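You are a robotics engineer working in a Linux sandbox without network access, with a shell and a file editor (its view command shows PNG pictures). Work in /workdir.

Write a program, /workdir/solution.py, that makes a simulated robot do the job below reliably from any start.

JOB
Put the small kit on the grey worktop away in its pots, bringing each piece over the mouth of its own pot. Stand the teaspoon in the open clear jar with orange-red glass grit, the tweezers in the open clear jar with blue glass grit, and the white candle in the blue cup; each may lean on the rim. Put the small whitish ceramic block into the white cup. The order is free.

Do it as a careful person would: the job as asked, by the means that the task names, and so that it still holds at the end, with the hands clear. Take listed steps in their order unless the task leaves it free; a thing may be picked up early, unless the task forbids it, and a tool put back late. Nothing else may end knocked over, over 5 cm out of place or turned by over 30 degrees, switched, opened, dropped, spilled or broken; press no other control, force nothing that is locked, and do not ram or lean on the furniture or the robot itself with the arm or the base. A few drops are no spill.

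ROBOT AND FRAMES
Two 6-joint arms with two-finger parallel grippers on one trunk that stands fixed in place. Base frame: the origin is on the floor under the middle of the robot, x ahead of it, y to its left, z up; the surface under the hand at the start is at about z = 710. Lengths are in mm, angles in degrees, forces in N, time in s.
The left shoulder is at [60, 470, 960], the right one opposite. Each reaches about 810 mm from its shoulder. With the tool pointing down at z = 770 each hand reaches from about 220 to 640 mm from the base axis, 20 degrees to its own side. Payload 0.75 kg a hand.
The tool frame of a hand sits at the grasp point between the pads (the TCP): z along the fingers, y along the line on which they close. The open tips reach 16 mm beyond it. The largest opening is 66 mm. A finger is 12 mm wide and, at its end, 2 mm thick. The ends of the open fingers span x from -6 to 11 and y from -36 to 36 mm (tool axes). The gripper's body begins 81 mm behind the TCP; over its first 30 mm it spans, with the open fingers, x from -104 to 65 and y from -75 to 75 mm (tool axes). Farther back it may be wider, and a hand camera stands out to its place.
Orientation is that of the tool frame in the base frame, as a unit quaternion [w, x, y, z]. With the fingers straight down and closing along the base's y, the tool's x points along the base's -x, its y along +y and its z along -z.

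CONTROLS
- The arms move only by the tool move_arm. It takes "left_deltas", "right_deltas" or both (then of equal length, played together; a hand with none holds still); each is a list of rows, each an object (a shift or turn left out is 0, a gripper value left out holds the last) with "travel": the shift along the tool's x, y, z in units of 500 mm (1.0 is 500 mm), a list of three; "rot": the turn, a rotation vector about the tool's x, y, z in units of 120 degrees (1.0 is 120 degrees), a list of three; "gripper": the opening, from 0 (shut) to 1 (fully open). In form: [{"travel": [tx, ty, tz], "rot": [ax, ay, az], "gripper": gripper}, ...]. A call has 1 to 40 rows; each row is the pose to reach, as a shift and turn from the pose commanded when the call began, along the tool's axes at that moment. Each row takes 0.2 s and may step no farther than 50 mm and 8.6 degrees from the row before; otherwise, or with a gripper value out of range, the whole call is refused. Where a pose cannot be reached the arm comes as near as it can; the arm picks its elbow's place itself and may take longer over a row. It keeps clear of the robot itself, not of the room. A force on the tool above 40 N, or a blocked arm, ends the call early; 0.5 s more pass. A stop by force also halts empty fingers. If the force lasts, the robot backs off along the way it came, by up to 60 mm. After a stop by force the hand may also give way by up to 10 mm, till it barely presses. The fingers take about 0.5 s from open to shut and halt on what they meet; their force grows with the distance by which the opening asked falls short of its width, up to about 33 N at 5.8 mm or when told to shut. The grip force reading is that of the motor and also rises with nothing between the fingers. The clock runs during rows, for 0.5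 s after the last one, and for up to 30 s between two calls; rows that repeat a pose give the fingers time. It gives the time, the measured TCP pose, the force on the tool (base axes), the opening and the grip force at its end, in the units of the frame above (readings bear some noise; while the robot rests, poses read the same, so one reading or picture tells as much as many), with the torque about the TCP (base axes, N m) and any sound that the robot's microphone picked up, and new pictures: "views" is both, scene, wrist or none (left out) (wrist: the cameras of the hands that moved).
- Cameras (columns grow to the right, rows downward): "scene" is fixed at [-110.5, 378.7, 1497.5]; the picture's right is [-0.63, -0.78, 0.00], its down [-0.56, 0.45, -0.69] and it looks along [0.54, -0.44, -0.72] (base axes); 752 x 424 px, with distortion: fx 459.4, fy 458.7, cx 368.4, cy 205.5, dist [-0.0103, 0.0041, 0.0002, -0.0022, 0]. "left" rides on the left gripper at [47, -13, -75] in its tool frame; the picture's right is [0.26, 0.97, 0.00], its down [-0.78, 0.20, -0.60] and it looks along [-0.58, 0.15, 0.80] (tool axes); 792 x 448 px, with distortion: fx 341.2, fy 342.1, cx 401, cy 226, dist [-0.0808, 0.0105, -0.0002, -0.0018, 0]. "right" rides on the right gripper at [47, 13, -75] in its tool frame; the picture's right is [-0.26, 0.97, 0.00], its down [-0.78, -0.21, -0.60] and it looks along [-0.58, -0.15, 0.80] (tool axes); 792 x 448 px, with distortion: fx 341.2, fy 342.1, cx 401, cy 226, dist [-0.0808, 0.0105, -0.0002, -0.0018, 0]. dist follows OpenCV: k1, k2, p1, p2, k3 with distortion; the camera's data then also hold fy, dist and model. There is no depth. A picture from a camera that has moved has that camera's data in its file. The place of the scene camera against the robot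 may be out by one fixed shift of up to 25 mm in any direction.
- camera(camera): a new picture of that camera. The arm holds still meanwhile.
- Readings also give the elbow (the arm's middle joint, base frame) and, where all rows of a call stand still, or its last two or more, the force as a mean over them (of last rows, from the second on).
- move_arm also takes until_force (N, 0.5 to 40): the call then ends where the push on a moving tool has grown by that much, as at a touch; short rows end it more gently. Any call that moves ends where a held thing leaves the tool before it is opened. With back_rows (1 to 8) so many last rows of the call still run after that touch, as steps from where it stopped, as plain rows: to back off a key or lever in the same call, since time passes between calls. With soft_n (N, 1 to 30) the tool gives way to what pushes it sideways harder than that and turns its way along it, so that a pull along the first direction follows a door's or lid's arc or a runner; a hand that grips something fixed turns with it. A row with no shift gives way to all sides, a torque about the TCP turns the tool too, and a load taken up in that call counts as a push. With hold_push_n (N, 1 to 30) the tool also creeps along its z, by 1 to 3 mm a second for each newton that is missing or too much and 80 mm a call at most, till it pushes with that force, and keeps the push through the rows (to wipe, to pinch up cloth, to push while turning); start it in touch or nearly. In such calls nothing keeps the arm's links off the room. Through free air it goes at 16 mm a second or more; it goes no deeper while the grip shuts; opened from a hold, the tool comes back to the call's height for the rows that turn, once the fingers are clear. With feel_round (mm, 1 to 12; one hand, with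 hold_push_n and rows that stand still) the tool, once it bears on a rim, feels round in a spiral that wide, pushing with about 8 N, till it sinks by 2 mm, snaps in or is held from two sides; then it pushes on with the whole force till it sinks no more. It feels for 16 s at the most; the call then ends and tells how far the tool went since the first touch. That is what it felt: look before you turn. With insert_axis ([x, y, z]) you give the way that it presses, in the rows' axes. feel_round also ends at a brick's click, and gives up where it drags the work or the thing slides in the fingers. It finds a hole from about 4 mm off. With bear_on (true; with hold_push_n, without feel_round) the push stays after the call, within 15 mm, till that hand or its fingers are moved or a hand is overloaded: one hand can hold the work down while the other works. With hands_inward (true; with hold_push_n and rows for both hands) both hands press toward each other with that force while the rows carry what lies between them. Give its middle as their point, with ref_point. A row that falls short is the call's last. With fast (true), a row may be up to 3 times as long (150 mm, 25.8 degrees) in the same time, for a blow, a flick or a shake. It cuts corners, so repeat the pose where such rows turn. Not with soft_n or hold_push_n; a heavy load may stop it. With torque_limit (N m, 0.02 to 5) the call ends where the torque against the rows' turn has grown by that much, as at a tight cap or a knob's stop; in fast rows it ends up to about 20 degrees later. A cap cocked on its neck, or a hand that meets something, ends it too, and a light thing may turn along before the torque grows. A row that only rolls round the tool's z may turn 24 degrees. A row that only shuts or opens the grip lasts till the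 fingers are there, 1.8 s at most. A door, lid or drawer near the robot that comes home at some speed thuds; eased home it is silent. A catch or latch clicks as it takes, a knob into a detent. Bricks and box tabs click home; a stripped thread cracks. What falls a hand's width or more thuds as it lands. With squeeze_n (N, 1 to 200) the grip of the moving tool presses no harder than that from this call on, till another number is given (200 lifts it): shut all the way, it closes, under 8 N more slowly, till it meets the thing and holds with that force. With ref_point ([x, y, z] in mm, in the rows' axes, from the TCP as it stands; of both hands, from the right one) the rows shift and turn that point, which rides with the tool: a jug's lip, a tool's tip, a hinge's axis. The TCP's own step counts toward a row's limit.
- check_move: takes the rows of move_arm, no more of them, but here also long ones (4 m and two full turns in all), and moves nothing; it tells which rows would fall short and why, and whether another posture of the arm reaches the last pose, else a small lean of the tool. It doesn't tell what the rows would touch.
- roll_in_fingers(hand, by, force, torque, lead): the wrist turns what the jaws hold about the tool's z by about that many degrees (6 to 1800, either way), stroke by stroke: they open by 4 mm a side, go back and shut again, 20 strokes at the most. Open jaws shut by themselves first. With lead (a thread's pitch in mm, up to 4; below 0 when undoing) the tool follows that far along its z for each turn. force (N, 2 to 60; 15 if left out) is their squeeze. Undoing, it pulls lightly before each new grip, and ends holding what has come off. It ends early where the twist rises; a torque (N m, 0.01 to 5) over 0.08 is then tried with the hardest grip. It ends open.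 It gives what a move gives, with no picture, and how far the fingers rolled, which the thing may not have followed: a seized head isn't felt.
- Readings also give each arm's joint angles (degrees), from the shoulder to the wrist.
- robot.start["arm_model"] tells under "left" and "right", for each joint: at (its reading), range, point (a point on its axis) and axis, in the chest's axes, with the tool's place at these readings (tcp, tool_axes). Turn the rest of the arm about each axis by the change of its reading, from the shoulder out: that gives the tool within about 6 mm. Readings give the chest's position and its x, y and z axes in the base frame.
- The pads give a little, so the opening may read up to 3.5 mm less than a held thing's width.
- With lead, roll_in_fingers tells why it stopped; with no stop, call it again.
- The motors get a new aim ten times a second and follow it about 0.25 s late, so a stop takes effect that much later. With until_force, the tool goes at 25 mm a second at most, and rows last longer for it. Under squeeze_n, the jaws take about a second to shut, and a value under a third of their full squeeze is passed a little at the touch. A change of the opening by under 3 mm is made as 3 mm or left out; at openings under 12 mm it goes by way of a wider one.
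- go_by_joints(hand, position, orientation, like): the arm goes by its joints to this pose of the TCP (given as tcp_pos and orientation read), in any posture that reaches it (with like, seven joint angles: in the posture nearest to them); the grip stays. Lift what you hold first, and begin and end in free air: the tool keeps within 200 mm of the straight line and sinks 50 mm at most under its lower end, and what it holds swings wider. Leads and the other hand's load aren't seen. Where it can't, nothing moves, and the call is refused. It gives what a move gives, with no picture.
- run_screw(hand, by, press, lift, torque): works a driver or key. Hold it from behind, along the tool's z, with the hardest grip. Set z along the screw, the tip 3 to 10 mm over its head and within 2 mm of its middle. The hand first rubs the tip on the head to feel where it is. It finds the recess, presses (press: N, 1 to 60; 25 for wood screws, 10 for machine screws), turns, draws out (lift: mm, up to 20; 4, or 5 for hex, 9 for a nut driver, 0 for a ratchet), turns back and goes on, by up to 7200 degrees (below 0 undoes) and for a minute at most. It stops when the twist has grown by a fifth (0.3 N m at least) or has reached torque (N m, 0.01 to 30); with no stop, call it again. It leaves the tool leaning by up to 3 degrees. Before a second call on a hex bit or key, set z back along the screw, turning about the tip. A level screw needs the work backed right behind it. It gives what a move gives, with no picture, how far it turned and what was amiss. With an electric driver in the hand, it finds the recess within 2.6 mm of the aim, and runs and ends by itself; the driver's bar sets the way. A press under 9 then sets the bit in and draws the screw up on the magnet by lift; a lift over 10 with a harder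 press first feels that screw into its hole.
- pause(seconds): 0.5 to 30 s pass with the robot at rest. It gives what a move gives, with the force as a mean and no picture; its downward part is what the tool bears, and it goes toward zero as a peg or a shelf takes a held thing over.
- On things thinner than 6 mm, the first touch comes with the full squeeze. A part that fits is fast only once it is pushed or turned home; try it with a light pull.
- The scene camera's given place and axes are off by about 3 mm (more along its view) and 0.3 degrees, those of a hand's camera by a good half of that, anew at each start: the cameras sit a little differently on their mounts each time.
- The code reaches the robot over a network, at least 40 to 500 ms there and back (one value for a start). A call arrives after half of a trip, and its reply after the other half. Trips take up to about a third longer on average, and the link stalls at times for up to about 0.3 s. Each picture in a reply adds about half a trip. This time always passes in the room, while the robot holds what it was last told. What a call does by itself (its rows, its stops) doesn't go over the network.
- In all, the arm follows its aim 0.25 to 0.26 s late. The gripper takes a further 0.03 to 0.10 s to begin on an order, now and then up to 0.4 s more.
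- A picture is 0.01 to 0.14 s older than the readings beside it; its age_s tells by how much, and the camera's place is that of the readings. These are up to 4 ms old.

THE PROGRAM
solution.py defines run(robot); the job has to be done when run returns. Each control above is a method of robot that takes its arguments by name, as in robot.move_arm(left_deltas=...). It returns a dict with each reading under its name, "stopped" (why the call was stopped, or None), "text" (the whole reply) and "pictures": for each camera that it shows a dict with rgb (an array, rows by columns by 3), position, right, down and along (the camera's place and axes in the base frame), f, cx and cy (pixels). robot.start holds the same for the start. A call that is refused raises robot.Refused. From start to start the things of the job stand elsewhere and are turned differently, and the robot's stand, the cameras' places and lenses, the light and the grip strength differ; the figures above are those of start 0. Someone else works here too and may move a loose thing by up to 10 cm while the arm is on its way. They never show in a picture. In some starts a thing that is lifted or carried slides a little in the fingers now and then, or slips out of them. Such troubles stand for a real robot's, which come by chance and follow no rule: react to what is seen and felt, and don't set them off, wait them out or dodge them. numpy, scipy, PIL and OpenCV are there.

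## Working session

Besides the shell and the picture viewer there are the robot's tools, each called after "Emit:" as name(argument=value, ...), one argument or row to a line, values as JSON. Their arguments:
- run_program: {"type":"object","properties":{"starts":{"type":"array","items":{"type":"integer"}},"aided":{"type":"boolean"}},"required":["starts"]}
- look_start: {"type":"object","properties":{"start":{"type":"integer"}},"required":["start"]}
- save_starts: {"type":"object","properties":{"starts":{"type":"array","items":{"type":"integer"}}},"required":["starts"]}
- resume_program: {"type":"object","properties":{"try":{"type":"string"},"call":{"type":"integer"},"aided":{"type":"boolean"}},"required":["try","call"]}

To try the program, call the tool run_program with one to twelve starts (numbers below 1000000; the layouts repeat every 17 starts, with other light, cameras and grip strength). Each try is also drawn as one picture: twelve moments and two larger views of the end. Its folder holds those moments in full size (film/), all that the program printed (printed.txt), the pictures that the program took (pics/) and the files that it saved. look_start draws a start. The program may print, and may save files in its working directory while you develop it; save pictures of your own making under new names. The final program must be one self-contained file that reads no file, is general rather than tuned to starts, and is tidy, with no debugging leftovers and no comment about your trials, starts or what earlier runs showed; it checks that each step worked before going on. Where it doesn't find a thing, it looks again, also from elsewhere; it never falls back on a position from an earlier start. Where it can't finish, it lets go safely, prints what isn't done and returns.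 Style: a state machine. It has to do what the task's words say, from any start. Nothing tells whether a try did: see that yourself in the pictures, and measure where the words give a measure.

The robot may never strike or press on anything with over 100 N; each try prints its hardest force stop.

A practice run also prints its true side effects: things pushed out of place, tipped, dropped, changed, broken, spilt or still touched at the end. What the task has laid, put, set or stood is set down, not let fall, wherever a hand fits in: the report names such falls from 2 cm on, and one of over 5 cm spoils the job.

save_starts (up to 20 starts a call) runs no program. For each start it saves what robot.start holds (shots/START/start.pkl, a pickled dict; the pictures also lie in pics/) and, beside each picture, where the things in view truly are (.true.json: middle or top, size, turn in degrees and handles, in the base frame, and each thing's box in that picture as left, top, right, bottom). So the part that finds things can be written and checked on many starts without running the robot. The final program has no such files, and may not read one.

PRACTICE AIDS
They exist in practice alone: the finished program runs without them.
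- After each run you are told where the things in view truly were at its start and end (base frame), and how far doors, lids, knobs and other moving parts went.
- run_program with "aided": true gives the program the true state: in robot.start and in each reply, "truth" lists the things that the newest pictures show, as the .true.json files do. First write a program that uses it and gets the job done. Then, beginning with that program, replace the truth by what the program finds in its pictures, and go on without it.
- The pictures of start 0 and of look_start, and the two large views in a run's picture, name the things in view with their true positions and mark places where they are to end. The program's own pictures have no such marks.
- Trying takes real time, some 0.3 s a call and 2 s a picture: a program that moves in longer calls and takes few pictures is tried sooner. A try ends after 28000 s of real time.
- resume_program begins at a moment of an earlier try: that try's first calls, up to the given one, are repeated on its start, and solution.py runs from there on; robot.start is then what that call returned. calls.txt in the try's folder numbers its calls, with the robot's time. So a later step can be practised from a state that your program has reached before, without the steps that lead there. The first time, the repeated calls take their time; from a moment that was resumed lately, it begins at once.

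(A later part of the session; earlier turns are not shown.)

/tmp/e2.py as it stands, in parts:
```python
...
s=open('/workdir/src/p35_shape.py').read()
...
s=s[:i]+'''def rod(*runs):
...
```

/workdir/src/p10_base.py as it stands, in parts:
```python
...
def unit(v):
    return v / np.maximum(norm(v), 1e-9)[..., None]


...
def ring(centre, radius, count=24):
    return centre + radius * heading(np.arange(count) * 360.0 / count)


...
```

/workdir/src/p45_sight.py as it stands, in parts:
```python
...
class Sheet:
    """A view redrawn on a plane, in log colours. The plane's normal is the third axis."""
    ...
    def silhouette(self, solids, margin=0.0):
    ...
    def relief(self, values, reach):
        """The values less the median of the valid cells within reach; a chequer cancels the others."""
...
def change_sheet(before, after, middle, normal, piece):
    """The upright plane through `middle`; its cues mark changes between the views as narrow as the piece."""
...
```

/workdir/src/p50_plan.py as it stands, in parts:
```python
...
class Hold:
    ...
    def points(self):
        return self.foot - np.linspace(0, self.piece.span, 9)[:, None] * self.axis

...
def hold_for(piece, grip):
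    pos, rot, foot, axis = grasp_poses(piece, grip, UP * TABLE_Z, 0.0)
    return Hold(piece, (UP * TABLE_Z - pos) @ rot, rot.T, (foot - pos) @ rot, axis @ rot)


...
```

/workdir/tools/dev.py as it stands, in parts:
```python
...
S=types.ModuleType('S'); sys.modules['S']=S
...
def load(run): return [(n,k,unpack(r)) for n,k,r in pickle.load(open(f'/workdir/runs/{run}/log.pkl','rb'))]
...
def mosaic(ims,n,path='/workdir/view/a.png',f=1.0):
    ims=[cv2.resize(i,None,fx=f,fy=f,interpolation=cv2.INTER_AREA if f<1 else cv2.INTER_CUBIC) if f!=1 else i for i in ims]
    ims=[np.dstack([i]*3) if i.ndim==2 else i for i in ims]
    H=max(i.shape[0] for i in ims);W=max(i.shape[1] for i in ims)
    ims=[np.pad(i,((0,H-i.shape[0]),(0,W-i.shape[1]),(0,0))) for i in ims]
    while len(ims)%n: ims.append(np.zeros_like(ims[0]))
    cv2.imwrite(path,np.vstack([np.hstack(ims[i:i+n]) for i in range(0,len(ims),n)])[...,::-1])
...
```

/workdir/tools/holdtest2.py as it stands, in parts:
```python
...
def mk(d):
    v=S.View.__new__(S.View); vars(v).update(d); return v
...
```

```bash
cd /workdir && cat src/p30_view.py src/dev_log.py; cat tools/holdtest2.py tools/mkhold.py tools/ed.py tools/n.sh
```

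```text
# ------------------------------------------------------------------ pictures

class View:
    """A picture from a hand's camera, with the camera's calibrated pose."""

    def __init__(self, arm, picture):
        self.arm, self.reading, self.opening = arm, arm.reading, arm.opening
        self.partner_reading, self.partner_opening = arm.partner.reading, arm.partner.opening
        self.rgb = np.ascontiguousarray(picture["rgb"])
        self.focal = np.array([picture["f"], picture.get("fy", picture["f"])])
        self.centre = np.array([picture["cx"], picture["cy"]])
        self.dist = np.array(picture.get("dist", np.zeros(5)), float)
        pos, rot = arm.pose_at(arm.reading)
        axes = np.array([picture["right"], picture["down"], picture["along"]]).T
        self.tool_pos = (np.array(picture["position"]) + arm.shift - pos) @ rot
        self.tool_rot = rot.T @ Rotation.from_matrix(axes).as_matrix()
        self.pos, self.rot = self.pose_for(arm.zero, arm.mount, arm.shift)
        self.mask_robot()

    def mask_robot(self):
        """Mark as not free what the hand's own fingers and the other arm cover."""
        self.free = np.ones(self.rgb.shape[:2], np.uint8)
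        for part in finger_parts(self.opening):
            self.blot((part - self.tool_pos) @ self.tool_rot - self.arm.mount[3:])
        partner = self.arm.partner
        for part in arm_parts(partner, self.partner_reading + partner.zero, self.partner_opening):
            self.blot((part - self.pos) @ self.rot)

    def blot(self, local):
        local = local[local[:, 2] > 0]
        if len(local):
            hull = cv2.convexHull(np.round(self.pixels(local)).astype(np.int32))
            cv2.fillConvexPoly(self.free, hull, 0)
            cv2.polylines(self.free, [hull], True, 0, 14)

    def pose_for(self, zero, mount, shift):
        """The camera's pose, given the errors of the joints' zeros, its mount and the shoulder."""
        pos, rot = self.arm.pose_at(self.reading + zero)
        return (pos + shift - self.arm.shift + rot @ (self.tool_pos + self.tool_rot @ mount[3:]),
                rot @ self.tool_rot @ turn_matrix(mount[:3]))

    def pixels(self, local):
        """Where points given in the camera's frame fall in the picture."""
        xy = local[..., :2] / np.maximum(local[..., 2:], 1e-3)
        xy = xy / np.maximum(norm(xy) / 3, 1)[..., None]
        x, y = xy[..., 0], xy[..., 1]
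        k1, k2, p1, p2, k3 = self.dist
        r2 = x * x + y * y
        gain = 1 + r2 * (k1 + r2 * (k2 + r2 * k3))
        bent = np.stack([x * gain + 2 * p1 * x * y + p2 * (r2 + 2 * x * x),
                         y * gain + p1 * (r2 + 2 * y * y) + 2 * p2 * x * y], -1)
        return bent * self.focal + self.centre

    def project(self, points):
        return self.pixels((points - self.pos) @ self.rot)

    def normalised(self, pixels):
        """Undistorted image coordinates of pixels, as points one unit before the camera."""
        flat = ((np.asarray(pixels, float) - self.centre) / self.focal).reshape(-1, 1, 2)
        xy = cv2.undistortPoints(flat, np.eye(3), self.dist).reshape(-1, 2)
        return np.c_[xy, np.ones(len(xy))]


# ------------------------------------------------------------------ self-calibration

def feature_tracks(views):
    """Features that show in three or more views, as lists of (view index, image coordinates)."""
    sift, matcher = cv2.SIFT_create(1500, contrastThreshold=0.02), cv2.BFMatcher()
    spots, descriptors = [], []
    for view in views:
        keys, found = sift.detectAndCompute(cv2.cvtColor(view.rgb, cv2.COLOR_RGB2GRAY), view.free)
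        spots.append(view.normalised([np.subtract(k.pt, 0.25) for k in keys]) if keys else [])
        descriptors.append(found)
    parent = {}

    def root(node):
        while parent.setdefault(node, node) != node:
            node = parent[node]
        return node

    for i, j in itertools.combinations(range(len(views)), 2):
        if min(len(spots[i]), len(spots[j])) < 12:
            continue
        pairs = np.array([(a.queryIdx, a.trainIdx)
                          for a, b in matcher.knnMatch(descriptors[i], descriptors[j], k=2)
                          if a.distance < 0.72 * b.distance], int).reshape(-1, 2)
        rays_i = unit(spots[i][pairs[:, 0]] @ views[i].rot.T)
        rays_j = unit(spots[j][pairs[:, 1]] @ views[j].rot.T)
        depths = np.arange(120.0, 900.0, 20.0)[:, None, None]
        miss = norm(unit(views[i].pos + depths * rays_i - views[j].pos) - rays_j)
        pairs = pairs[miss.min(0) < 0.2]
        if len(pairs) < 10:
            continue
        _, agree = cv2.findEssentialMat(spots[i][pairs[:, 0], :2], spots[j][pairs[:, 1], :2], np.eye(3),
                                        cv2.RANSAC, 0.999, 1.0 / views[i].focal[0])
        if agree is not None and agree.sum() >= 10:
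            for a, b in pairs[agree.ravel() > 0]:
                parent[root((i, a))] = root((j, b))
    groups = {}
    for node in list(parent):
        groups.setdefault(root(node), []).append(node)
    return [[(i, spots[i][k]) for i, k in group] for group in groups.values()
            if len({i for i, _ in group}) == len(group) >= 3]


def calibrate(arms, views):
    """Bundle adjustment for the joints' zero errors and the cameras' mounts.

    Sets them in the arms, corrects the views' poses and returns the well-seen feature points.
    """
    tracks = feature_tracks(views)
    if len(tracks) < 40:
        raise Trouble("too few features to calibrate the arms")
    seen_in = np.array([i for track in tracks for i, _ in track])
    point_of = np.array([k for k, track in enumerate(tracks) for _ in track])
    spots = np.array([spot for track in tracks for _, spot in track])
    of_arm = [0.6, 0.6, 0.6, 2.5, 2.5, 2.5] + [0.2, 0.2, 0.2, 1.5, 1.5, 4.0] + [6.0, 6.0, 2.0]
    of_view = [0.1, 0.1, 0.1, 0.5, 0.5, 0.5]
    spread = np.array(of_arm * len(arms) + of_view * len(views))
    own = np.array([np.r_[15 * arms.index(view.arm) + np.arange(15), 15 * len(arms) + 6 * i + np.arange(6)]
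                    for i, view in enumerate(views)])

    def poses(values):
        both = [view.pose_for(v[:6], v[6:12] + v[15:], v[12:15]) for view, v in zip(views, values)]
        return np.array([b[0] for b in both]), np.array([b[1] for b in both])

    def errors(pose, points):
        local = np.einsum("ni,nij->nj", points[point_of] - pose[0][seen_in], pose[1][seen_in])
        return (local[:, :2] / np.maximum(local[:, 2:], 20) - spots[:, :2]) * views[0].focal[0]

    def summed(index, terms, size):
        total = np.zeros((size,) + terms.shape[1:])
        np.add.at(total, index, terms)
        return total

    params = np.zeros(len(spread))
    pos, rot = poses(params[own])
    rays = unit(np.einsum("nij,nj->ni", rot[seen_in], spots))
    points = summed(point_of, pos[seen_in] + 400 * rays, len(tracks)) / np.bincount(point_of)[:, None]
    for step in range(30):
        pose = poses(params[own])
        error = errors(pose, points)
        weight = 1 / (1 + norm(error) ** 2 / max(0.7, 40 * 0.75 ** step) ** 2) / 0.5 ** 2
        by_own = np.stack([errors(poses(params[own] + d), points) - error for d in 1e-3 * np.eye(21)], 2) * 1e3
        by_point = np.stack([errors(pose, points + d) - error for d in 1e-2 * np.eye(3)], 2) * 1e2
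        by_param = np.zeros((len(error), 2, len(params)))
        np.put_along_axis(by_param, own[seen_in][:, None, :].repeat(2, 1), by_own, 2)
        weighted = by_param * weight[:, None, None]
        point_t = np.swapaxes(by_point, 1, 2) * weight[:, None, None]
        point_inverse = np.linalg.inv(summed(point_of, point_t @ by_point, len(tracks)) + 1e-4 * np.eye(3))
        point_pull = summed(point_of, point_t @ error[:, :, None], len(tracks))
        link = summed(point_of, point_t @ by_param, len(tracks))
        flat_link = link.reshape(-1, len(params)).T
        normal = (weighted.reshape(-1, len(params)).T @ by_param.reshape(-1, len(params))
                  - flat_link @ (point_inverse @ link).reshape(-1, len(params)) + np.diag(spread ** -2))
        pull = (weighted.reshape(-1, len(params)).T @ error.ravel() + params / spread ** 2
                - flat_link @ (point_inverse @ point_pull).ravel())
        change = -np.linalg.solve(normal, pull)
        params += change
        points -= np.clip(point_inverse @ (point_pull + link @ change[:, None]), -60, 60)[:, :, 0]

    pose = poses(params[own])
    good = norm(errors(pose, points)) < 1.5
    for k, arm in enumerate(arms):
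        if sum(good[seen_in == i].sum() >= 10 for i, view in enumerate(views) if view.arm is arm) < 5:
            raise Trouble(f"too few good views to calibrate the {arm.name} arm")
    for k, arm in enumerate(arms):
        arm.set_errors(params[15 * k:15 * k + 15])
    for view, pos, rot in zip(views, *pose):
        view.pos, view.rot = pos, rot
        view.mask_robot()
    return points[np.bincount(point_of, good) >= 3]




# ------------------------------------------------------------------ development logger
import pickle as _pickle, traceback as _tb, time as _time
DEVLOG = []
NOTES = []
def note(*a):
    NOTES.append(f"[{len(DEVLOG)-1}] " + " ".join(np.array2string(x, precision=1, suppress_small=True) if isinstance(x, np.ndarray) else (f"{x:.2f}" if isinstance(x, float) else str(x)) for x in a))
def _pack(r):
    r = dict(r)
    r.pop("text", None) if not r.get("stopped") else None
    r["pictures"] = {c: dict(p, rgb=cv2.imencode(".png", p["rgb"])[1]) for c, p in r.get("pictures", {}).items()}
    return r
def true_state(robot, piece):
    key = {"candle": "spare candle", "block": "tall kiln post"}.get(piece.name, piece.name)
    for t in robot.last.get("truth") or []:
        if t["name"] == key:
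            return f"TRUE {t.get('centre')} yaw {t.get('yaw')} tilt {t.get('tilt')} z {t.get('foot_top_z')}"
    return ""
class _Spy:
    def __init__(self, robot):
        self._r = robot; self.start = robot.start; self.Refused = robot.Refused; self.last = robot.start
        DEVLOG.append(("start", {}, _pack(robot.start)))
    def __getattr__(self, name):
        def call(**k):
            try:
                r = getattr(self._r, name)(**k)
            except self._r.Refused as e:
                note("REFUSED", name, str(e)[:200]); raise
            DEVLOG.append((name, k, _pack(r))); self.last = r
            if r.get("stopped"): note("STOPPED", name, r["stopped"])
            return r
        return call
_run = run
EXTRA = {}
def run(robot):
    try:
        _run(_Spy(robot))
    except Exception:
        note(_tb.format_exc()); print("EXC", _tb.format_exc()[-200:])
    finally:
        _pickle.dump(DEVLOG, open("log.pkl", "wb"))
        _pickle.dump(EXTRA, open("extra.pkl", "wb"))
        open("notes.txt", "w").write("\n".join(NOTES) + "\n")
import sys; sys.path.insert(0,'/workdir/tools')
from dev import *
def mk(d):
    v=S.View.__new__(S.View); vars(v).update(d); return v
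C=pickle.load(open('/tmp/hold.pkl','rb')); P={p.name:p for p in S.make_things()[0]}
def one(c,reach,spans=(60,48,4)):
    p=P[c['name']]; h=S.hold_for(p,c['grip']); pos,rot=c['pos'],c['rot']
    n=S.unit(rot[:,1]*[1,1,0]); sh=S.change_sheet(mk(c['before']),mk(c['after']),pos+rot@h.points().mean(0),n,p)
    pivot=pos+rot@(h.foot-h.axis*(h.foot@h.axis))
    sw,sl,side,con,seen=S.fit_upright(sh,p,pos+rot@h.pos,rot@h.rot,pivot,spans)
    ax=S.turn_matrix(sw*n)@rot@h.axis; foot=pivot+ax*(h.foot@h.axis+sl); mid=foot-ax*p.span/2
    t=c['truth']; return sw,sl,side,con,seen,foot[2]-t['foot_top_z'][0],(mid-t['centre'])@sh.axes[:,0],np.degrees(np.arccos(abs(ax[2]))),90-t['tilt'],foot[2]-710
if __name__=='__main__':
    for c in C:
        if c['kind']!='hold': continue
        print(c['run'][4:],c['i'],c['name'][:5],' || '.join('%5.1f %5.1f c%.2f s%.2f dz%5.1f dx%5.1f t%2.0f/%2.0f'%(r[0],r[1],*r[3:9]) for r in [one(c,k*P[c['name']].height+a) for k,a in ((0,45),(1.5,2),(1,4))]),'z%.0f'%(c['truth']['foot_top_z'][0]-710))
import sys; sys.path.insert(0,'/workdir/tools')
from holdtest import *
C=pickle.load(open('/tmp/hold.pkl','rb')); C=[c for c in C if c['run'] not in sys.argv[1:]]
for run in sys.argv[1:]:
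    cache={}
    for c in cases(run):
        if c.truth is None and c.kind!='pot' or c.piece.name=='block' and c.kind=='hold': continue
        f=lambda v:cache.setdefault(v.i,{k:getattr(v,k) for k in('rgb','free','pos','rot','focal','centre','dist','i')})
        C.append(dict(kind=c.kind,i=c.i,name=c.piece.name,grip=c.grip,before=f(c.before),after=f(c.after),pos=c.pos,rot=c.rot,truth=c.truth,run=run,pot=c.piece.pot.pos.copy()))
pickle.dump(C,open('/tmp/hold.pkl','wb')); print(len(C))
def sub(f,a,b,n=1):
    f='/workdir/src/'+f; s=open(f).read(); assert s.count(a)>=1,(f,a); assert n==0 or s.count(a)==1,('many',f,a); open(f,'w').write(s.replace(a,b))
#!/bin/bash
# condensed notes of a run
grep -v "touch\|STATE \(GRASP\|RELEASE\|CHOOSE\|APPROACH\|WATCH\|LOWER\|CARRY\|CHECK\)\| at \|route\|find \(jar\|blue\|white\)" /workdir/runs/$1/notes.txt | awk '!(/recheck/ && !/DOUBT/ && !/watch/)' | tr -s ' ' | cut -c1-150
```

```bash
cd /workdir && cat tools/holdtest.py tools/dev.py; ls runs; python3 - <<'E'
import pickle,collections
C=pickle.load(open('/tmp/hold.pkl','rb'))
print(collections.Counter((c['kind'],c['name']) for c in C))
E
```

```text
import sys; sys.path.insert(0,'/workdir/tools')
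from dev import *
import re
KEY={"candle": "spare candle", "block": "tall kiln post"}
def cases(run):
    """(kind, index, piece, arm, grip, before, after, pos, rot, truth, bench) for each hold/check look"""
    log,arms,V,b,T=replay(run); A={a.name:a for a in arms}; j_last=state=None
    for l in open(f'/workdir/runs/{run}/notes.txt'):
        m=re.match(r'\[(\d+)\] (\w+) (.*)',l)
        if not m: continue
        i,k,rest=int(m[1]),m[2],m[3]
        if k=='find':
            n=re.match(r'(.*?) (\d) \[(.*?)\] \[(.*?)\]',rest); t=T[n[1]]
            if int(run[:3])>11 or float(n[4].split()[1+3*int(n[2])])>10*t.CONTRAST: vars(t).update(t.forms[int(n[2])]); t.put(np.array(n[3].split(),float))
        if k=='plan':
            n=re.match(r'(\w+) (\w+) \[(.*?)\]',rest); p,a,g=T[n[1]],A[n[2]],np.array(n[3].split(),float)
        if k=='STATE' and rest.startswith('CARRY'): before=V[max(j for j in V if j<=i)]
        if k=='recheck' and 'watch' in rest and j_last!=max(j for j in V if j<=i) and state in('CARRY','LOWER'): k='pot'; j_last=max(j for j in V if j<=i)
        if k=='STATE': state=rest.split()[0]
        if k in('hold','check','pot'):
            j=max(j for j in V if j<=i); r=log[j][2]
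            if k=='hold':
                for x in arms: x.read(r)
            t=[t for t in r.get('truth') or [] if t['name']==KEY.get(p.name,p.name)]
            yield types.SimpleNamespace(kind=k,i=j,piece=p,arm=a,grip=g,before=before,after=V[j],pos=a.pos.copy(),rot=a.rot.copy(),truth=t[0] if t else None,bench=b,run=run)
def show(sheet,solids=(),cue='pale'):
    im=np.clip(np.exp(sheet.colour)-8,0,255).astype(np.uint8); im[~sheet.valid]=im[~sheet.valid]//3+np.array([50,0,0],np.uint8)
    c=np.dstack([(sheet.cues[cue]*255).astype(np.uint8)]*3); c[~sheet.valid]=(70,0,0)
    o=[]
    for x in (im,c):
        x=cv2.resize(x,None,fx=2,fy=2)
        for col,ss in solids:
            for s in ss: cv2.polylines(x,[cv2.convexHull(((sheet.cells(s)[:,::-1]*2+.5)*16).round().astype(np.int32))],True,col,1,cv2.LINE_AA,4)
        o.append(np.rot90(x[90:-90,90:-60]))
    return np.hstack(o)
if __name__=='__main__':
    ims=[]
    for spec in sys.argv[1:]:
        run,idx=spec.split(':'); idx=list(map(int,idx.split(',')))
        for c in cases(run):
            if c.i not in idx or c.kind!='hold': continue
            h=S.hold_for(c.piece,c.grip); mid=c.pos+c.rot@h.points().mean(0)
            sh=S.change_sheet(c.before,c.after,mid,S.unit(c.rot[:,1]*[1,1,0]))
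            im=show(sh,[((0,255,0),(c.piece.profile or c.piece.shape).solids(c.pos+c.rot@h.pos,c.rot@h.rot))]).copy(); cv2.putText(im,f'{run[4:]} {c.i}',(5,15),0,.5,(255,255,0)); ims.append(im)
    mosaic(ims,3)
import sys,glob,pickle,json,types,numpy as np,cv2
np.set_printoptions(suppress=True,linewidth=200,precision=1)
S=types.ModuleType('S'); sys.modules['S']=S
S.note=lambda *a:None; S.EXTRA={}
exec(compile(''.join(open(p).read() for p in sorted(glob.glob('/workdir/src/p*.py'))),'sol','exec'),S.__dict__)
def unpack(r):
    r=dict(r); r['pictures']={c:dict(p,rgb=cv2.imdecode(p['rgb'],1)) for c,p in r.get('pictures',{}).items()}; return r
def load(run): return [(n,k,unpack(r)) for n,k,r in pickle.load(open(f'/workdir/runs/{run}/log.pkl','rb'))]
class Rob: pass
def views(log,ncal=22,cache=None):
    rob=Rob(); rob.start=log[0][2]; arms=[S.Arm(rob,h) for h in('left','right')]; arms[0].partner,arms[1].partner=arms[1],arms[0]
    def gen():
        for i,(n,k,r) in enumerate(log):
            for a in arms:
                if a.name+'_joint angles' in r: a.read(r)
            for a in arms:
                if a.name in r['pictures']:
                    v=S.View(a,r['pictures'][a.name]); v.i=i; v.truth=r.get('truth'); v.reply=r; yield v
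    return arms,gen()
def survey(run,ncal=22):
    log=load(run); arms,g=views(log); V=[v for _,v in zip(range(ncal),g)]
    pts=S.calibrate(arms,V); return log,arms,V,pts,g
def truth_of(s):
    T={}
    for c in ['scene','left','right']:
        for t in json.load(open(f'/workdir/shots/{s%17}/pics/000_{c}.true.json'))['things']: T[(t['name'],tuple(t.get('centre',t.get('top'))))]=t
    return name_truth(T.values())
def name_truth(L):
    o={}
    for t in L:
        n=t['name']; c=np.array(t.get('centre',t.get('top')))
        k={'teaspoon':'teaspoon','tweezers':'tweezers','spare candle':'candle','tall kiln post':'block','jar use orange':'jar with orange-red grit','jar use blue':'jar with blue grit','cup':'blue cup'}.get(n)
        if k: o[k]=dict(t,c=c)
    for t in L:
        if t['name']=='mixing cup':
            c=np.array(t['centre'])
            if 'blue cup' in o: o['blue cup' if np.linalg.norm(o['blue cup']['c'][:2]-c[:2])<20 else 'white cup']=dict(t,c=c)
            else: o['blue cup' if c[1]>100 else 'white cup']=dict(t,c=c)
    return o
def mosaic(ims,n,path='/workdir/view/a.png',f=1.0):
    ims=[cv2.resize(i,None,fx=f,fy=f,interpolation=cv2.INTER_AREA if f<1 else cv2.INTER_CUBIC) if f!=1 else i for i in ims]
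    ims=[np.dstack([i]*3) if i.ndim==2 else i for i in ims]
    H=max(i.shape[0] for i in ims);W=max(i.shape[1] for i in ims)
    ims=[np.pad(i,((0,H-i.shape[0]),(0,W-i.shape[1]),(0,0))) for i in ims]
    while len(ims)%n: ims.append(np.zeros_like(ims[0]))
    cv2.imwrite(path,np.vstack([np.hstack(ims[i:i+n]) for i in range(0,len(ims),n)])[...,::-1])
def poly(im,v,P,col=(0,255,0),closed=True): cv2.polylines(im,[(v.project(np.array(P,float))*16).round().astype(np.int32)],closed,col,1,cv2.LINE_AA,4)
def overlay(v,T):
    im=v.rgb.copy(); im[v.free==0]=im[v.free==0]//2+np.array([40,0,0],np.uint8)
    for k,t in T.items():
        b=np.r_[t['c'][:2],710.]
        if ((b-v.pos)@v.rot)[2]<60: continue
        if 'cup' in k: poly(im,v,S.ring(b+[0,0,56],37))
        elif 'jar' in k: poly(im,v,S.ring(b+[0,0,114],29)); poly(im,v,S.ring(b,33))
        elif k=='block': poly(im,v,b+[0,0,50]+S.heading(t['yaw']+45+np.arange(4)*90.)*18.4)
        else:
            d=S.heading(t['yaw']+(90 if k=='candle' else 0))*max(t['size'])/2; poly(im,v,[t['c']-d,t['c']+d],closed=False)
    return im
import os
def cal(run,n=34):
    """log, arms, survey views, rest generator, with cached calibration"""
    log=load(run); arms,g=views(log); V=[v for _,v in zip(range(n),g)]
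    f=f'/workdir/runs/{run}/cal.pkl'
    if os.path.exists(f):
        z,P,pts=pickle.load(open(f,'rb'))
        for a,e in zip(arms,z): a.set_errors(e)
        for v,(p,r) in zip(V,P): v.pos,v.rot=p,r; v.mask_robot()
    else:
        pts=S.calibrate(arms,V); pickle.dump(([np.r_[a.zero,a.mount,a.shift] for a in arms],[(v.pos,v.rot) for v in V],pts),open(f,'wb'))
    return log,arms,V,pts,g
def start_of(run): return int(run.split('start')[1])
R8=['008_start%d'%s for s in (2,9,11,14,15,16,24)]
def replay(run):
    """log, arms and all views of a full run, with that run's own calibration"""
    log=load(run); X=pickle.load(open(f'/workdir/runs/{run}/extra.pkl','rb')); arms,g=views(log)
    for a,e in zip(arms,X['cal'][0]): a.set_errors(e)
    V={v.i:v for v in g if v.i>0}
    pieces,pots=S.make_things(); b=S.Bench(arms,pots+pieces[::-1]); b.shelf_x,b.edge_x=X['cal'][1:]
    return log,arms,V,b,{t.name:t for t in b.things}
def draw(v,solids,im=None,col=(0,255,0)):
    im=v.rgb.copy() if im is None else im
    for s in solids: cv2.polylines(im,[cv2.convexHull((v.project(s)*16).round().astype(np.int32))],True,col,1,cv2.LINE_AA,4)
    return im
def data(run):
    sx,ex,out=pickle.load(open(f'/tmp/data/{run}.pkl','rb')); pieces,pots=S.make_things(); b=S.Bench([],pots+pieces[::-1]); b.shelf_x,b.edge_x=sx,ex
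    for o in out:
        vs=[]
        for d in o['views']: v=S.View.__new__(S.View); vars(v).update(d); vs.append(v)
        o['views']=vs
    return b,{t.name:t for t in b.things},out
def dataruns(): return sorted(f[:-4] for f in os.listdir('/tmp/data'))
002_start0
003_start0
003_start1
003_start3
004_start7
005_start0
006_start0
007_start0
008_start11
008_start14
008_start15
008_start16
008_start2
008_start24
008_start9
009_start0
009_start1
010_start0
010_start1
011_start3
011_start4
011_start5
012_start4
012_start5
012_start9
Counter({('hold', 'tweezers'): 27, ('pot', 'tweezers'): 23, ('hold', 'teaspoon'): 22, ('hold', 'candle'): 21, ('pot', 'teaspoon'): 10, ('pot', 'candle'): 10, ('pot', 'block'): 9, ('check', 'tweezers'): 8, ('check', 'teaspoon'): 7, ('check', 'candle'): 6, ('check', 'block'): 4})
```

```bash
cd /workdir && cat > /tmp/pt.py <<'E'
import sys; sys.path.insert(0,'/workdir/tools')
from holdtest2 import *
UP=S.UP
def corr(c,shift=0):
    pot=P[c['name']].pot; pos=c['pot']; before,after=mk(c['before']),mk(c['after'])
    n=S.unit((after.pos-pos)*[1,1,0]); across=np.cross(UP,n)
    fr=lambda s:(pos-(70+s)*across-60*UP,np.array([across,UP,n]).T,(140,180))
    old,new=S.Sheet(before,*fr(0)),S.Sheet(after,*fr(shift))
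    r=pot.width/2
    inside=old.shown&new.shown&old.silhouette([np.r_[S.ring(pos,r),S.ring(pos+50*UP,r)]])
    a,b=((cv2.GaussianBlur(s.colour,None,1)-cv2.GaussianBlur(s.colour,None,3))[inside] for s in (old,new))
    return inside.sum(),(a*b).sum()/(a*a).sum(),(a*b).sum()/np.sqrt((a*a).sum()*(b*b).sum()),np.sqrt((a*a).mean())
for c in C:
    if c['kind'] not in('pot',): continue
    print(c['run'],c['i'],c['name'][:5],'n%4d %.2f %.2f rms %.3f'%corr(c),' | '.join('%.2f %.2f'%corr(c,s)[1:3] for s in (4,8,15,30)))
E
OMP_NUM_THREADS=1 python3 /tmp/pt.py
```

```text
012_start4 123 tweez n3210 0.96 0.96 rms 0.086 0.30 0.30 | -0.04 -0.04 | 0.03 0.03 | -0.01 -0.01
012_start4 125 tweez n3210 0.95 0.95 rms 0.086 0.29 0.29 | -0.05 -0.05 | 0.03 0.04 | 0.00 0.00
012_start4 127 tweez n3210 0.85 0.83 rms 0.086 0.27 0.27 | -0.04 -0.05 | -0.06 -0.07 | -0.01 -0.02
012_start4 205 teasp n3467 0.98 0.95 rms 0.124 0.18 0.18 | -0.27 -0.28 | 0.11 0.13 | 0.03 0.05
012_start4 207 teasp n3469 0.97 0.94 rms 0.124 0.19 0.19 | -0.26 -0.28 | 0.10 0.13 | 0.02 0.04
012_start4 209 teasp n3469 0.84 0.84 rms 0.124 0.18 0.19 | -0.21 -0.23 | 0.02 0.03 | 0.08 0.14
012_start4 250 block n3735 1.01 0.93 rms 0.100 0.50 0.48 | 0.13 0.13 | -0.01 -0.01 | -0.03 -0.04
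012_start4 252 block n3717 0.98 0.86 rms 0.101 0.50 0.45 | 0.14 0.13 | -0.00 -0.00 | -0.03 -0.03
012_start4 254 block n2634 0.98 0.83 rms 0.105 0.52 0.46 | 0.06 0.05 | -0.16 -0.16 | -0.03 -0.04
012_start4 319 candl n4005 0.88 0.89 rms 0.103 0.48 0.48 | 0.03 0.03 | -0.04 -0.05 | 0.08 0.10
012_start4 322 candl n4005 0.90 0.92 rms 0.103 0.49 0.50 | 0.04 0.04 | -0.05 -0.05 | 0.08 0.10
012_start4 325 candl n4005 0.92 0.90 rms 0.103 0.48 0.48 | 0.04 0.04 | -0.04 -0.05 | 0.07 0.09
012_start4 327 candl n4004 0.90 0.90 rms 0.103 0.49 0.49 | 0.03 0.03 | -0.03 -0.04 | 0.07 0.09
012_start4 329 candl n4004 0.82 0.71 rms 0.103 0.42 0.36 | 0.01 0.01 | -0.11 -0.10 | 0.15 0.16
012_start5 151 tweez n3010 1.00 0.99 rms 0.127 0.27 0.26 | -0.27 -0.26 | -0.05 -0.05 | 0.02 0.02
012_start5 153 tweez n3010 1.01 0.99 rms 0.127 0.28 0.27 | -0.28 -0.26 | -0.05 -0.05 | 0.02 0.02
012_start5 155 tweez n3010 1.01 0.96 rms 0.127 0.27 0.24 | -0.30 -0.26 | -0.06 -0.05 | 0.06 0.06
012_start5 202 teasp n2942 0.88 0.95 rms 0.121 0.28 0.31 | -0.07 -0.07 | -0.02 -0.03 | -0.02 -0.03
012_start5 205 teasp n2942 0.88 0.95 rms 0.121 0.29 0.32 | -0.07 -0.08 | -0.03 -0.03 | -0.02 -0.03
012_start5 207 teasp n2942 0.86 0.95 rms 0.121 0.28 0.32 | -0.07 -0.08 | -0.03 -0.04 | -0.02 -0.03
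012_start5 209 teasp n2942 0.85 0.88 rms 0.121 0.24 0.25 | -0.09 -0.10 | -0.00 -0.00 | 0.00 0.01
012_start5 249 block n3017 0.99 0.99 rms 0.100 0.60 0.59 | 0.26 0.26 | 0.18 0.19 | 0.04 0.05
012_start5 251 block n3017 1.02 0.97 rms 0.100 0.62 0.59 | 0.26 0.26 | 0.18 0.19 | 0.02 0.03
012_start5 253 block n2374 1.12 0.86 rms 0.095 0.63 0.47 | 0.10 0.08 | 0.04 0.04 | 0.19 0.17
012_start5 293 candl n3210 1.16 0.97 rms 0.089 0.68 0.58 | 0.22 0.19 | 0.11 0.10 | -0.00 -0.00
012_start5 295 candl n3210 1.13 0.96 rms 0.089 0.65 0.56 | 0.18 0.16 | 0.09 0.08 | -0.01 -0.01
012_start5 297 candl n3120 1.18 0.78 rms 0.089 0.69 0.45 | 0.20 0.13 | 0.01 0.01 | 0.08 0.04
012_start9 152 tweez n3549 1.02 0.98 rms 0.097 0.46 0.42 | 0.06 0.05 | 0.03 0.03 | -0.01 -0.01
012_start9 156 tweez n3549 1.01 0.98 rms 0.097 0.47 0.44 | 0.06 0.06 | 0.05 0.05 | -0.00 -0.00
012_start9 158 tweez n3549 1.02 0.98 rms 0.097 0.45 0.42 | 0.05 0.05 | 0.05 0.05 | -0.01 -0.01
012_start9 160 tweez n3549 0.96 0.94 rms 0.097 0.43 0.40 | 0.04 0.04 | 0.05 0.05 | 0.01 0.01
012_start9 234 tweez n3551 1.02 0.97 rms 0.096 0.50 0.46 | 0.10 0.09 | 0.05 0.04 | -0.04 -0.05
012_start9 239 tweez n3550 1.05 0.97 rms 0.096 0.49 0.43 | 0.09 0.08 | 0.05 0.05 | -0.05 -0.05
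012_start9 241 tweez n3550 1.05 0.96 rms 0.096 0.49 0.43 | 0.09 0.08 | 0.04 0.03 | -0.05 -0.05
012_start9 243 tweez n3551 0.82 0.87 rms 0.096 0.41 0.42 | 0.10 0.10 | 0.04 0.04 | -0.04 -0.05
012_start9 319 tweez n3546 1.01 0.97 rms 0.097 0.45 0.42 | 0.06 0.06 | 0.05 0.05 | -0.00 -0.00
012_start9 324 tweez n3546 1.02 0.96 rms 0.097 0.45 0.42 | 0.04 0.04 | 0.05 0.04 | -0.01 -0.01
012_start9 326 tweez n3546 1.00 0.97 rms 0.097 0.46 0.43 | 0.06 0.06 | 0.04 0.04 | -0.01 -0.01
012_start9 330 tweez n3546 1.03 0.96 rms 0.097 0.47 0.42 | 0.05 0.05 | 0.04 0.04 | -0.01 -0.01
012_start9 332 tweez n3546 1.06 0.96 rms 0.097 0.48 0.42 | 0.04 0.04 | 0.06 0.05 | -0.02 -0.02
012_start9 334 tweez n3546 0.71 0.81 rms 0.097 0.32 0.36 | 0.06 0.07 | 0.06 0.08 | 0.01 0.02
012_start9 409 tweez n3032 0.99 0.99 rms 0.105 0.51 0.50 | 0.14 0.14 | 0.11 0.12 | 0.04 0.05
012_start9 411 tweez n3032 1.00 0.99 rms 0.105 0.51 0.50 | 0.13 0.13 | 0.11 0.11 | 0.04 0.05
012_start9 413 tweez n3032 1.04 0.97 rms 0.105 0.54 0.49 | 0.13 0.12 | 0.12 0.11 | 0.04 0.04
012_start9 458 teasp n3490 0.97 0.95 rms 0.093 0.15 0.15 | -0.15 -0.15 | 0.02 0.02 | -0.01 -0.02
012_start9 460 teasp n3490 0.97 0.95 rms 0.093 0.15 0.15 | -0.16 -0.16 | 0.03 0.03 | -0.01 -0.01
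012_start9 462 teasp n3490 0.78 0.69 rms 0.093 0.07 0.06 | -0.07 -0.06 | 0.00 0.00 | -0.02 -0.02
012_start9 500 block n2931 1.04 0.92 rms 0.074 0.62 0.55 | 0.30 0.28 | 0.18 0.18 | 0.03 0.03
012_start9 502 block n2931 1.01 0.88 rms 0.074 0.58 0.52 | 0.28 0.26 | 0.18 0.18 | 0.01 0.01
012_start9 504 block n2199 1.06 0.79 rms 0.073 0.52 0.38 | 0.05 0.03 | 0.14 0.11 | 0.11 0.10
012_start9 616 candl n3183 1.00 0.96 rms 0.092 0.53 0.51 | 0.15 0.14 | 0.05 0.05 | -0.00 -0.00
012_start9 626 candl n3107 1.02 0.96 rms 0.110 0.55 0.54 | 0.06 0.06 | -0.05 -0.06 | 0.01 0.01
```

```bash
cd /workdir && grep -h "recheck \(jar\|blue\|white\)" runs/012*/notes.txt runs/011*/notes.txt | tr -s ' ' | sed 's/jar with //' | awk '{print}' | cut -c1-90 | awk '!seen[$3 $4 $5 $6 $7 $8]++' | head -90
```

```text
[117] recheck blue grit watch [ 0.7 -0.2 0. ] 0.96 1.00 -0.20 
[123] recheck blue grit watch [ 0.2 -0.5 0. ] 0.96 1.00 -0.21 
[125] recheck blue grit watch [ 0.7 -0.3 0. ] 0.96 1.00 -0.21 
[127] recheck blue grit watch [ 0.5 -0.3 0. ] 0.95 1.00 -0.20 
[152] recheck blue grit teaspoon [0.1 1.2 0. ] 0.92 0.61 0.00 
[183] recheck blue grit teaspoon [-1.4 0.6 0. ] 0.90 0.89 0.01 
[198] recheck orange-red grit watch [1.7 1.2 0. ] 0.78 1.00 0.19 
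[205] recheck orange-red grit watch [1.9 1. 0. ] 0.78 1.00 0.19 
[207] recheck orange-red grit watch [2. 0.9 0. ] 0.78 1.00 0.18 
[209] recheck orange-red grit watch [2. 1.2 0. ] 0.66 1.00 0.28 DOUBT
[233] recheck white cup block [ 4. -2.5 0. ] 0.80 0.97 0.17 
[247] recheck white cup watch [-1.6 -2.3 0. ] 0.72 1.00 0.17 
[250] recheck white cup watch [-1. -1.7 0. ] 0.61 1.00 0.19 
[252] recheck white cup watch [-0.9 -1.6 0. ] 0.62 0.98 0.18 
[254] recheck white cup watch [-1.5 -2.2 0. ] 0.51 0.68 0.18 
[313] recheck blue cup watch [-2.6 1.9 0. ] 0.78 0.99 0.10 
[319] recheck blue cup watch [-1. -0.7 0. ] 0.86 0.99 0.04 
[322] recheck blue cup watch [-2.4 0.8 0. ] 0.88 0.99 0.04 
[325] recheck blue cup watch [-1. 0.3 0. ] 0.89 0.99 0.02 
[327] recheck blue cup watch [-1. 0.1 0. ] 0.87 0.99 0.02 
[329] recheck blue cup watch [ 0.2 -2.1 0. ] 0.65 0.99 0.27 
[128] recheck blue grit tweezers [0. 1.2 0. ] 0.51 1.00 0.26 
[144] recheck blue grit watch [-0.2 -0.5 0. ] 0.79 1.00 0.06 
[151] recheck blue grit watch [-0.3 -0.5 0. ] 0.79 1.00 0.06 
[153] recheck blue grit watch [-0.4 -0.5 0. ] 0.79 1.00 0.06 
[155] recheck blue grit watch [-0.5 -0.5 0. ] 0.77 1.00 0.11 
[196] recheck orange-red grit watch [2.7 1. 0. ] 0.76 1.00 0.15 
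[202] recheck orange-red grit watch [3.3 0.9 0. ] 0.77 1.00 0.11 
[205] recheck orange-red grit watch [3.7 0.7 0. ] 0.77 1.00 0.10 
[207] recheck orange-red grit watch [3.5 0.9 0. ] 0.77 1.00 0.10 
[209] recheck orange-red grit watch [3.8 0. 0. ] 0.69 1.00 0.18 
[233] recheck white cup block [-0.5 1.5 0. ] 0.68 0.93 0.16 
[247] recheck white cup watch [ 3.9 -1.2 0. ] 0.82 1.00 0.11 
[249] recheck white cup watch [ 3.9 -0.7 0. ] 0.79 1.00 0.14 
[251] recheck white cup watch [ 3.5 -1.5 0. ] 0.69 1.00 0.14 
[253] recheck white cup watch [ 4.6 -2.4 0. ] 0.68 0.77 0.11 
[290] recheck blue cup watch [-0.2 0.2 0. ] 0.95 1.00 -0.12 
[293] recheck blue cup watch [0.5 1.2 0. ] 0.94 1.00 -0.08 
[295] recheck blue cup watch [-0.9 -0.4 0. ] 0.90 1.00 -0.06 
[297] recheck blue cup watch [0. 0.9 0. ] 0.74 0.95 0.03 
[103] recheck orange-red grit tweezers [ 0. -1.8 0. ] 0.57 0.88 0.24 
[103] recheck blue grit tweezers [-2. 2. 0.] 0.95 0.69 -0.04 
[103] recheck blue cup tweezers [3.4 1.6 0. ] 0.62 0.84 0.11 
[132] recheck blue grit tweezers [1.3 0.6 0. ] 0.87 1.00 -0.01 
[148] recheck blue grit watch [ 0.7 -1.4 0. ] 0.42 1.00 0.20 
[156] recheck blue grit watch [ 0.7 -1.2 0. ] 0.41 1.00 0.22 
[158] recheck blue grit watch [ 0.9 -1.4 0. ] 0.41 1.00 0.20 
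[160] recheck blue grit watch [ 0.8 -1.5 0. ] 0.36 1.00 0.32 DOUBT
[214] recheck blue grit tweezers [1.5 1.7 0. ] 0.90 1.00 -0.06 
[230] recheck blue grit watch [0.7 0.2 0. ] 0.41 1.00 0.24 
[234] recheck blue grit watch [ 0.9 -0.9 0. ] 0.39 1.00 0.24 
[241] recheck blue grit watch [ 0.6 -0.3 0. ] 0.41 1.00 0.25 
[243] recheck blue grit watch [ 0. -0.1 0. ] 0.24 1.00 0.42 DOUBT
[297] recheck blue grit tweezers [2.5 2.1 0. ] 0.87 1.00 -0.02 
[313] recheck blue grit watch [0.7 0. 0. ] 0.41 1.00 0.25 
[330] recheck blue grit watch [0.7 0.3 0. ] 0.42 1.00 0.29 DOUBT
[332] recheck blue grit watch [ 0.9 -1. 0. ] 0.43 1.00 0.24 
[334] recheck blue grit watch [ 0.7 -1.1 0. ] 0.22 1.00 0.50 DOUBT
[401] recheck blue grit watch [-0.9 0.5 0. ] 0.38 0.96 0.39 DOUBT
[409] recheck blue grit watch [ 0.2 -0.9 0. ] 0.36 0.92 0.43 DOUBT
[411] recheck blue grit watch [-0.9 0. 0. ] 0.38 0.95 0.41 DOUBT
[413] recheck blue grit watch [ 0.3 -0.7 0. ] 0.38 0.92 0.42 DOUBT
[438] recheck orange-red grit teaspoon [1.4 0.3 0. ] 0.57 0.69 0.14 
[454] recheck orange-red grit watch [ 3. -1.2 0. ] 0.90 1.00 0.00 
[458] recheck orange-red grit watch [ 2.8 -1.5 0. ] 0.89 1.00 0.01 
[460] recheck orange-red grit watch [ 2.7 -1.5 0. ] 0.88 1.00 0.03 
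[462] recheck orange-red grit watch [1.2 0. 0. ] 0.69 1.00 0.29 DOUBT
[498] recheck white cup watch [0.8 0.4 0. ] 0.74 1.00 0.01 
[500] recheck white cup watch [1. 0.6 0. ] 0.67 1.00 -0.03 
[502] recheck white cup watch [ 0.7 -0.4 0. ] 0.59 1.00 0.07 
[504] recheck white cup watch [ 1. -0.3 0. ] 0.49 0.77 0.15 
[555] recheck blue cup candle [-4.6 -5. 0. ] 0.14 0.76 0.57 DOUBT
[594] recheck blue cup candle [-5.5 -4.8 0. ] 0.19 0.74 0.52 DOUBT
[613] recheck blue cup watch [-2.2 4.3 0. ] 0.73 1.00 -0.10 
[616] recheck blue cup watch [-0.7 0.7 0. ] 0.75 1.00 -0.04 
[621] recheck blue cup watch [-0.5 1.6 0. ] 0.91 1.00 -0.17 
[626] recheck blue cup watch [-0.4 2. 0. ] 0.88 0.71 -0.01 
[104] recheck orange-red grit [ 4.1 -5.8 0. ] 0.95 0.76
[104] recheck blue grit [0. 0. 0.] 0.00 0.00
[104] recheck blue cup [ 0.3 -3. 0. ] 0.35 0.45
[104] recheck white cup [0. 0. 0.] 0.00 0.00
[117] recheck blue grit [-1.3 1. 0. ] 0.71 1.00
[121] recheck blue grit [-1.1 1.4 0. ] 0.73 1.00
[124] recheck blue grit [-1.8 0.9 0. ] 0.73 1.00
[127] recheck blue grit [-1.1 1.2 0. ] 0.73 1.00
[129] recheck blue grit [-1.6 1.1 0. ] 0.72 1.00
[143] recheck orange-red grit [0. 0. 0.] 0.00 0.00
[143] recheck blue cup [0. 0. 0.] 0.00 0.00
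[143] recheck white cup [-0.7 0.5 0. ] 0.38 0.05
[284] recheck blue grit [-0.9 2.8 0. ] 0.91 0.35
```

```bash
cd /workdir && cat > /tmp/cc.py <<'E'
import sys; sys.path.insert(0,'/workdir/tools')
from holdtest2 import *
UP=S.UP
ims=[]
seen=set()
for c in C:
    if c['kind']!='hold' or c['name']!='candle': continue
    key=(c['run'],c['before']['i'])
    if key in seen: continue
    seen.add(key)
    p=P['candle']; h=S.hold_for(p,c['grip']); pos,rot=c['pos'],c['rot']
    n=S.unit(rot[:,1]*[1,1,0]); mid=pos+rot@h.points().mean(0)
    sh=S.change_sheet(mk(c['before']),mk(c['after']),mid,n,p)
    old=S.Sheet(mk(c['before']),sh.origin,sh.axes,(340,420))
    ch=sh.colour-old.colour; nar=sh.relief(ch,29)
    im=np.clip(np.exp(sh.colour)-8,0,255).astype(np.uint8); im[~sh.valid]//=2
    d=np.clip(128+400*nar,0,255).astype(np.uint8); d[~sh.valid]=(70,0,0)
    g=np.dstack([(sh.cues['pale']*255).astype(np.uint8)]*3); g[~sh.valid]=(70,0,0)
    o=np.hstack([cv2.resize(np.rot90(x[75:-75,70:-70]).copy(),None,fx=2,fy=2) for x in (im,d,g)]).copy()
    cv2.putText(o,f"{c['run']} {c['i']}",(3,12),0,.45,(255,255,0)); ims.append(o)
mosaic(ims,3); print(len(ims))
E
OMP_NUM_THREADS=1 python3 /tmp/cc.py
```

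```text
9
```

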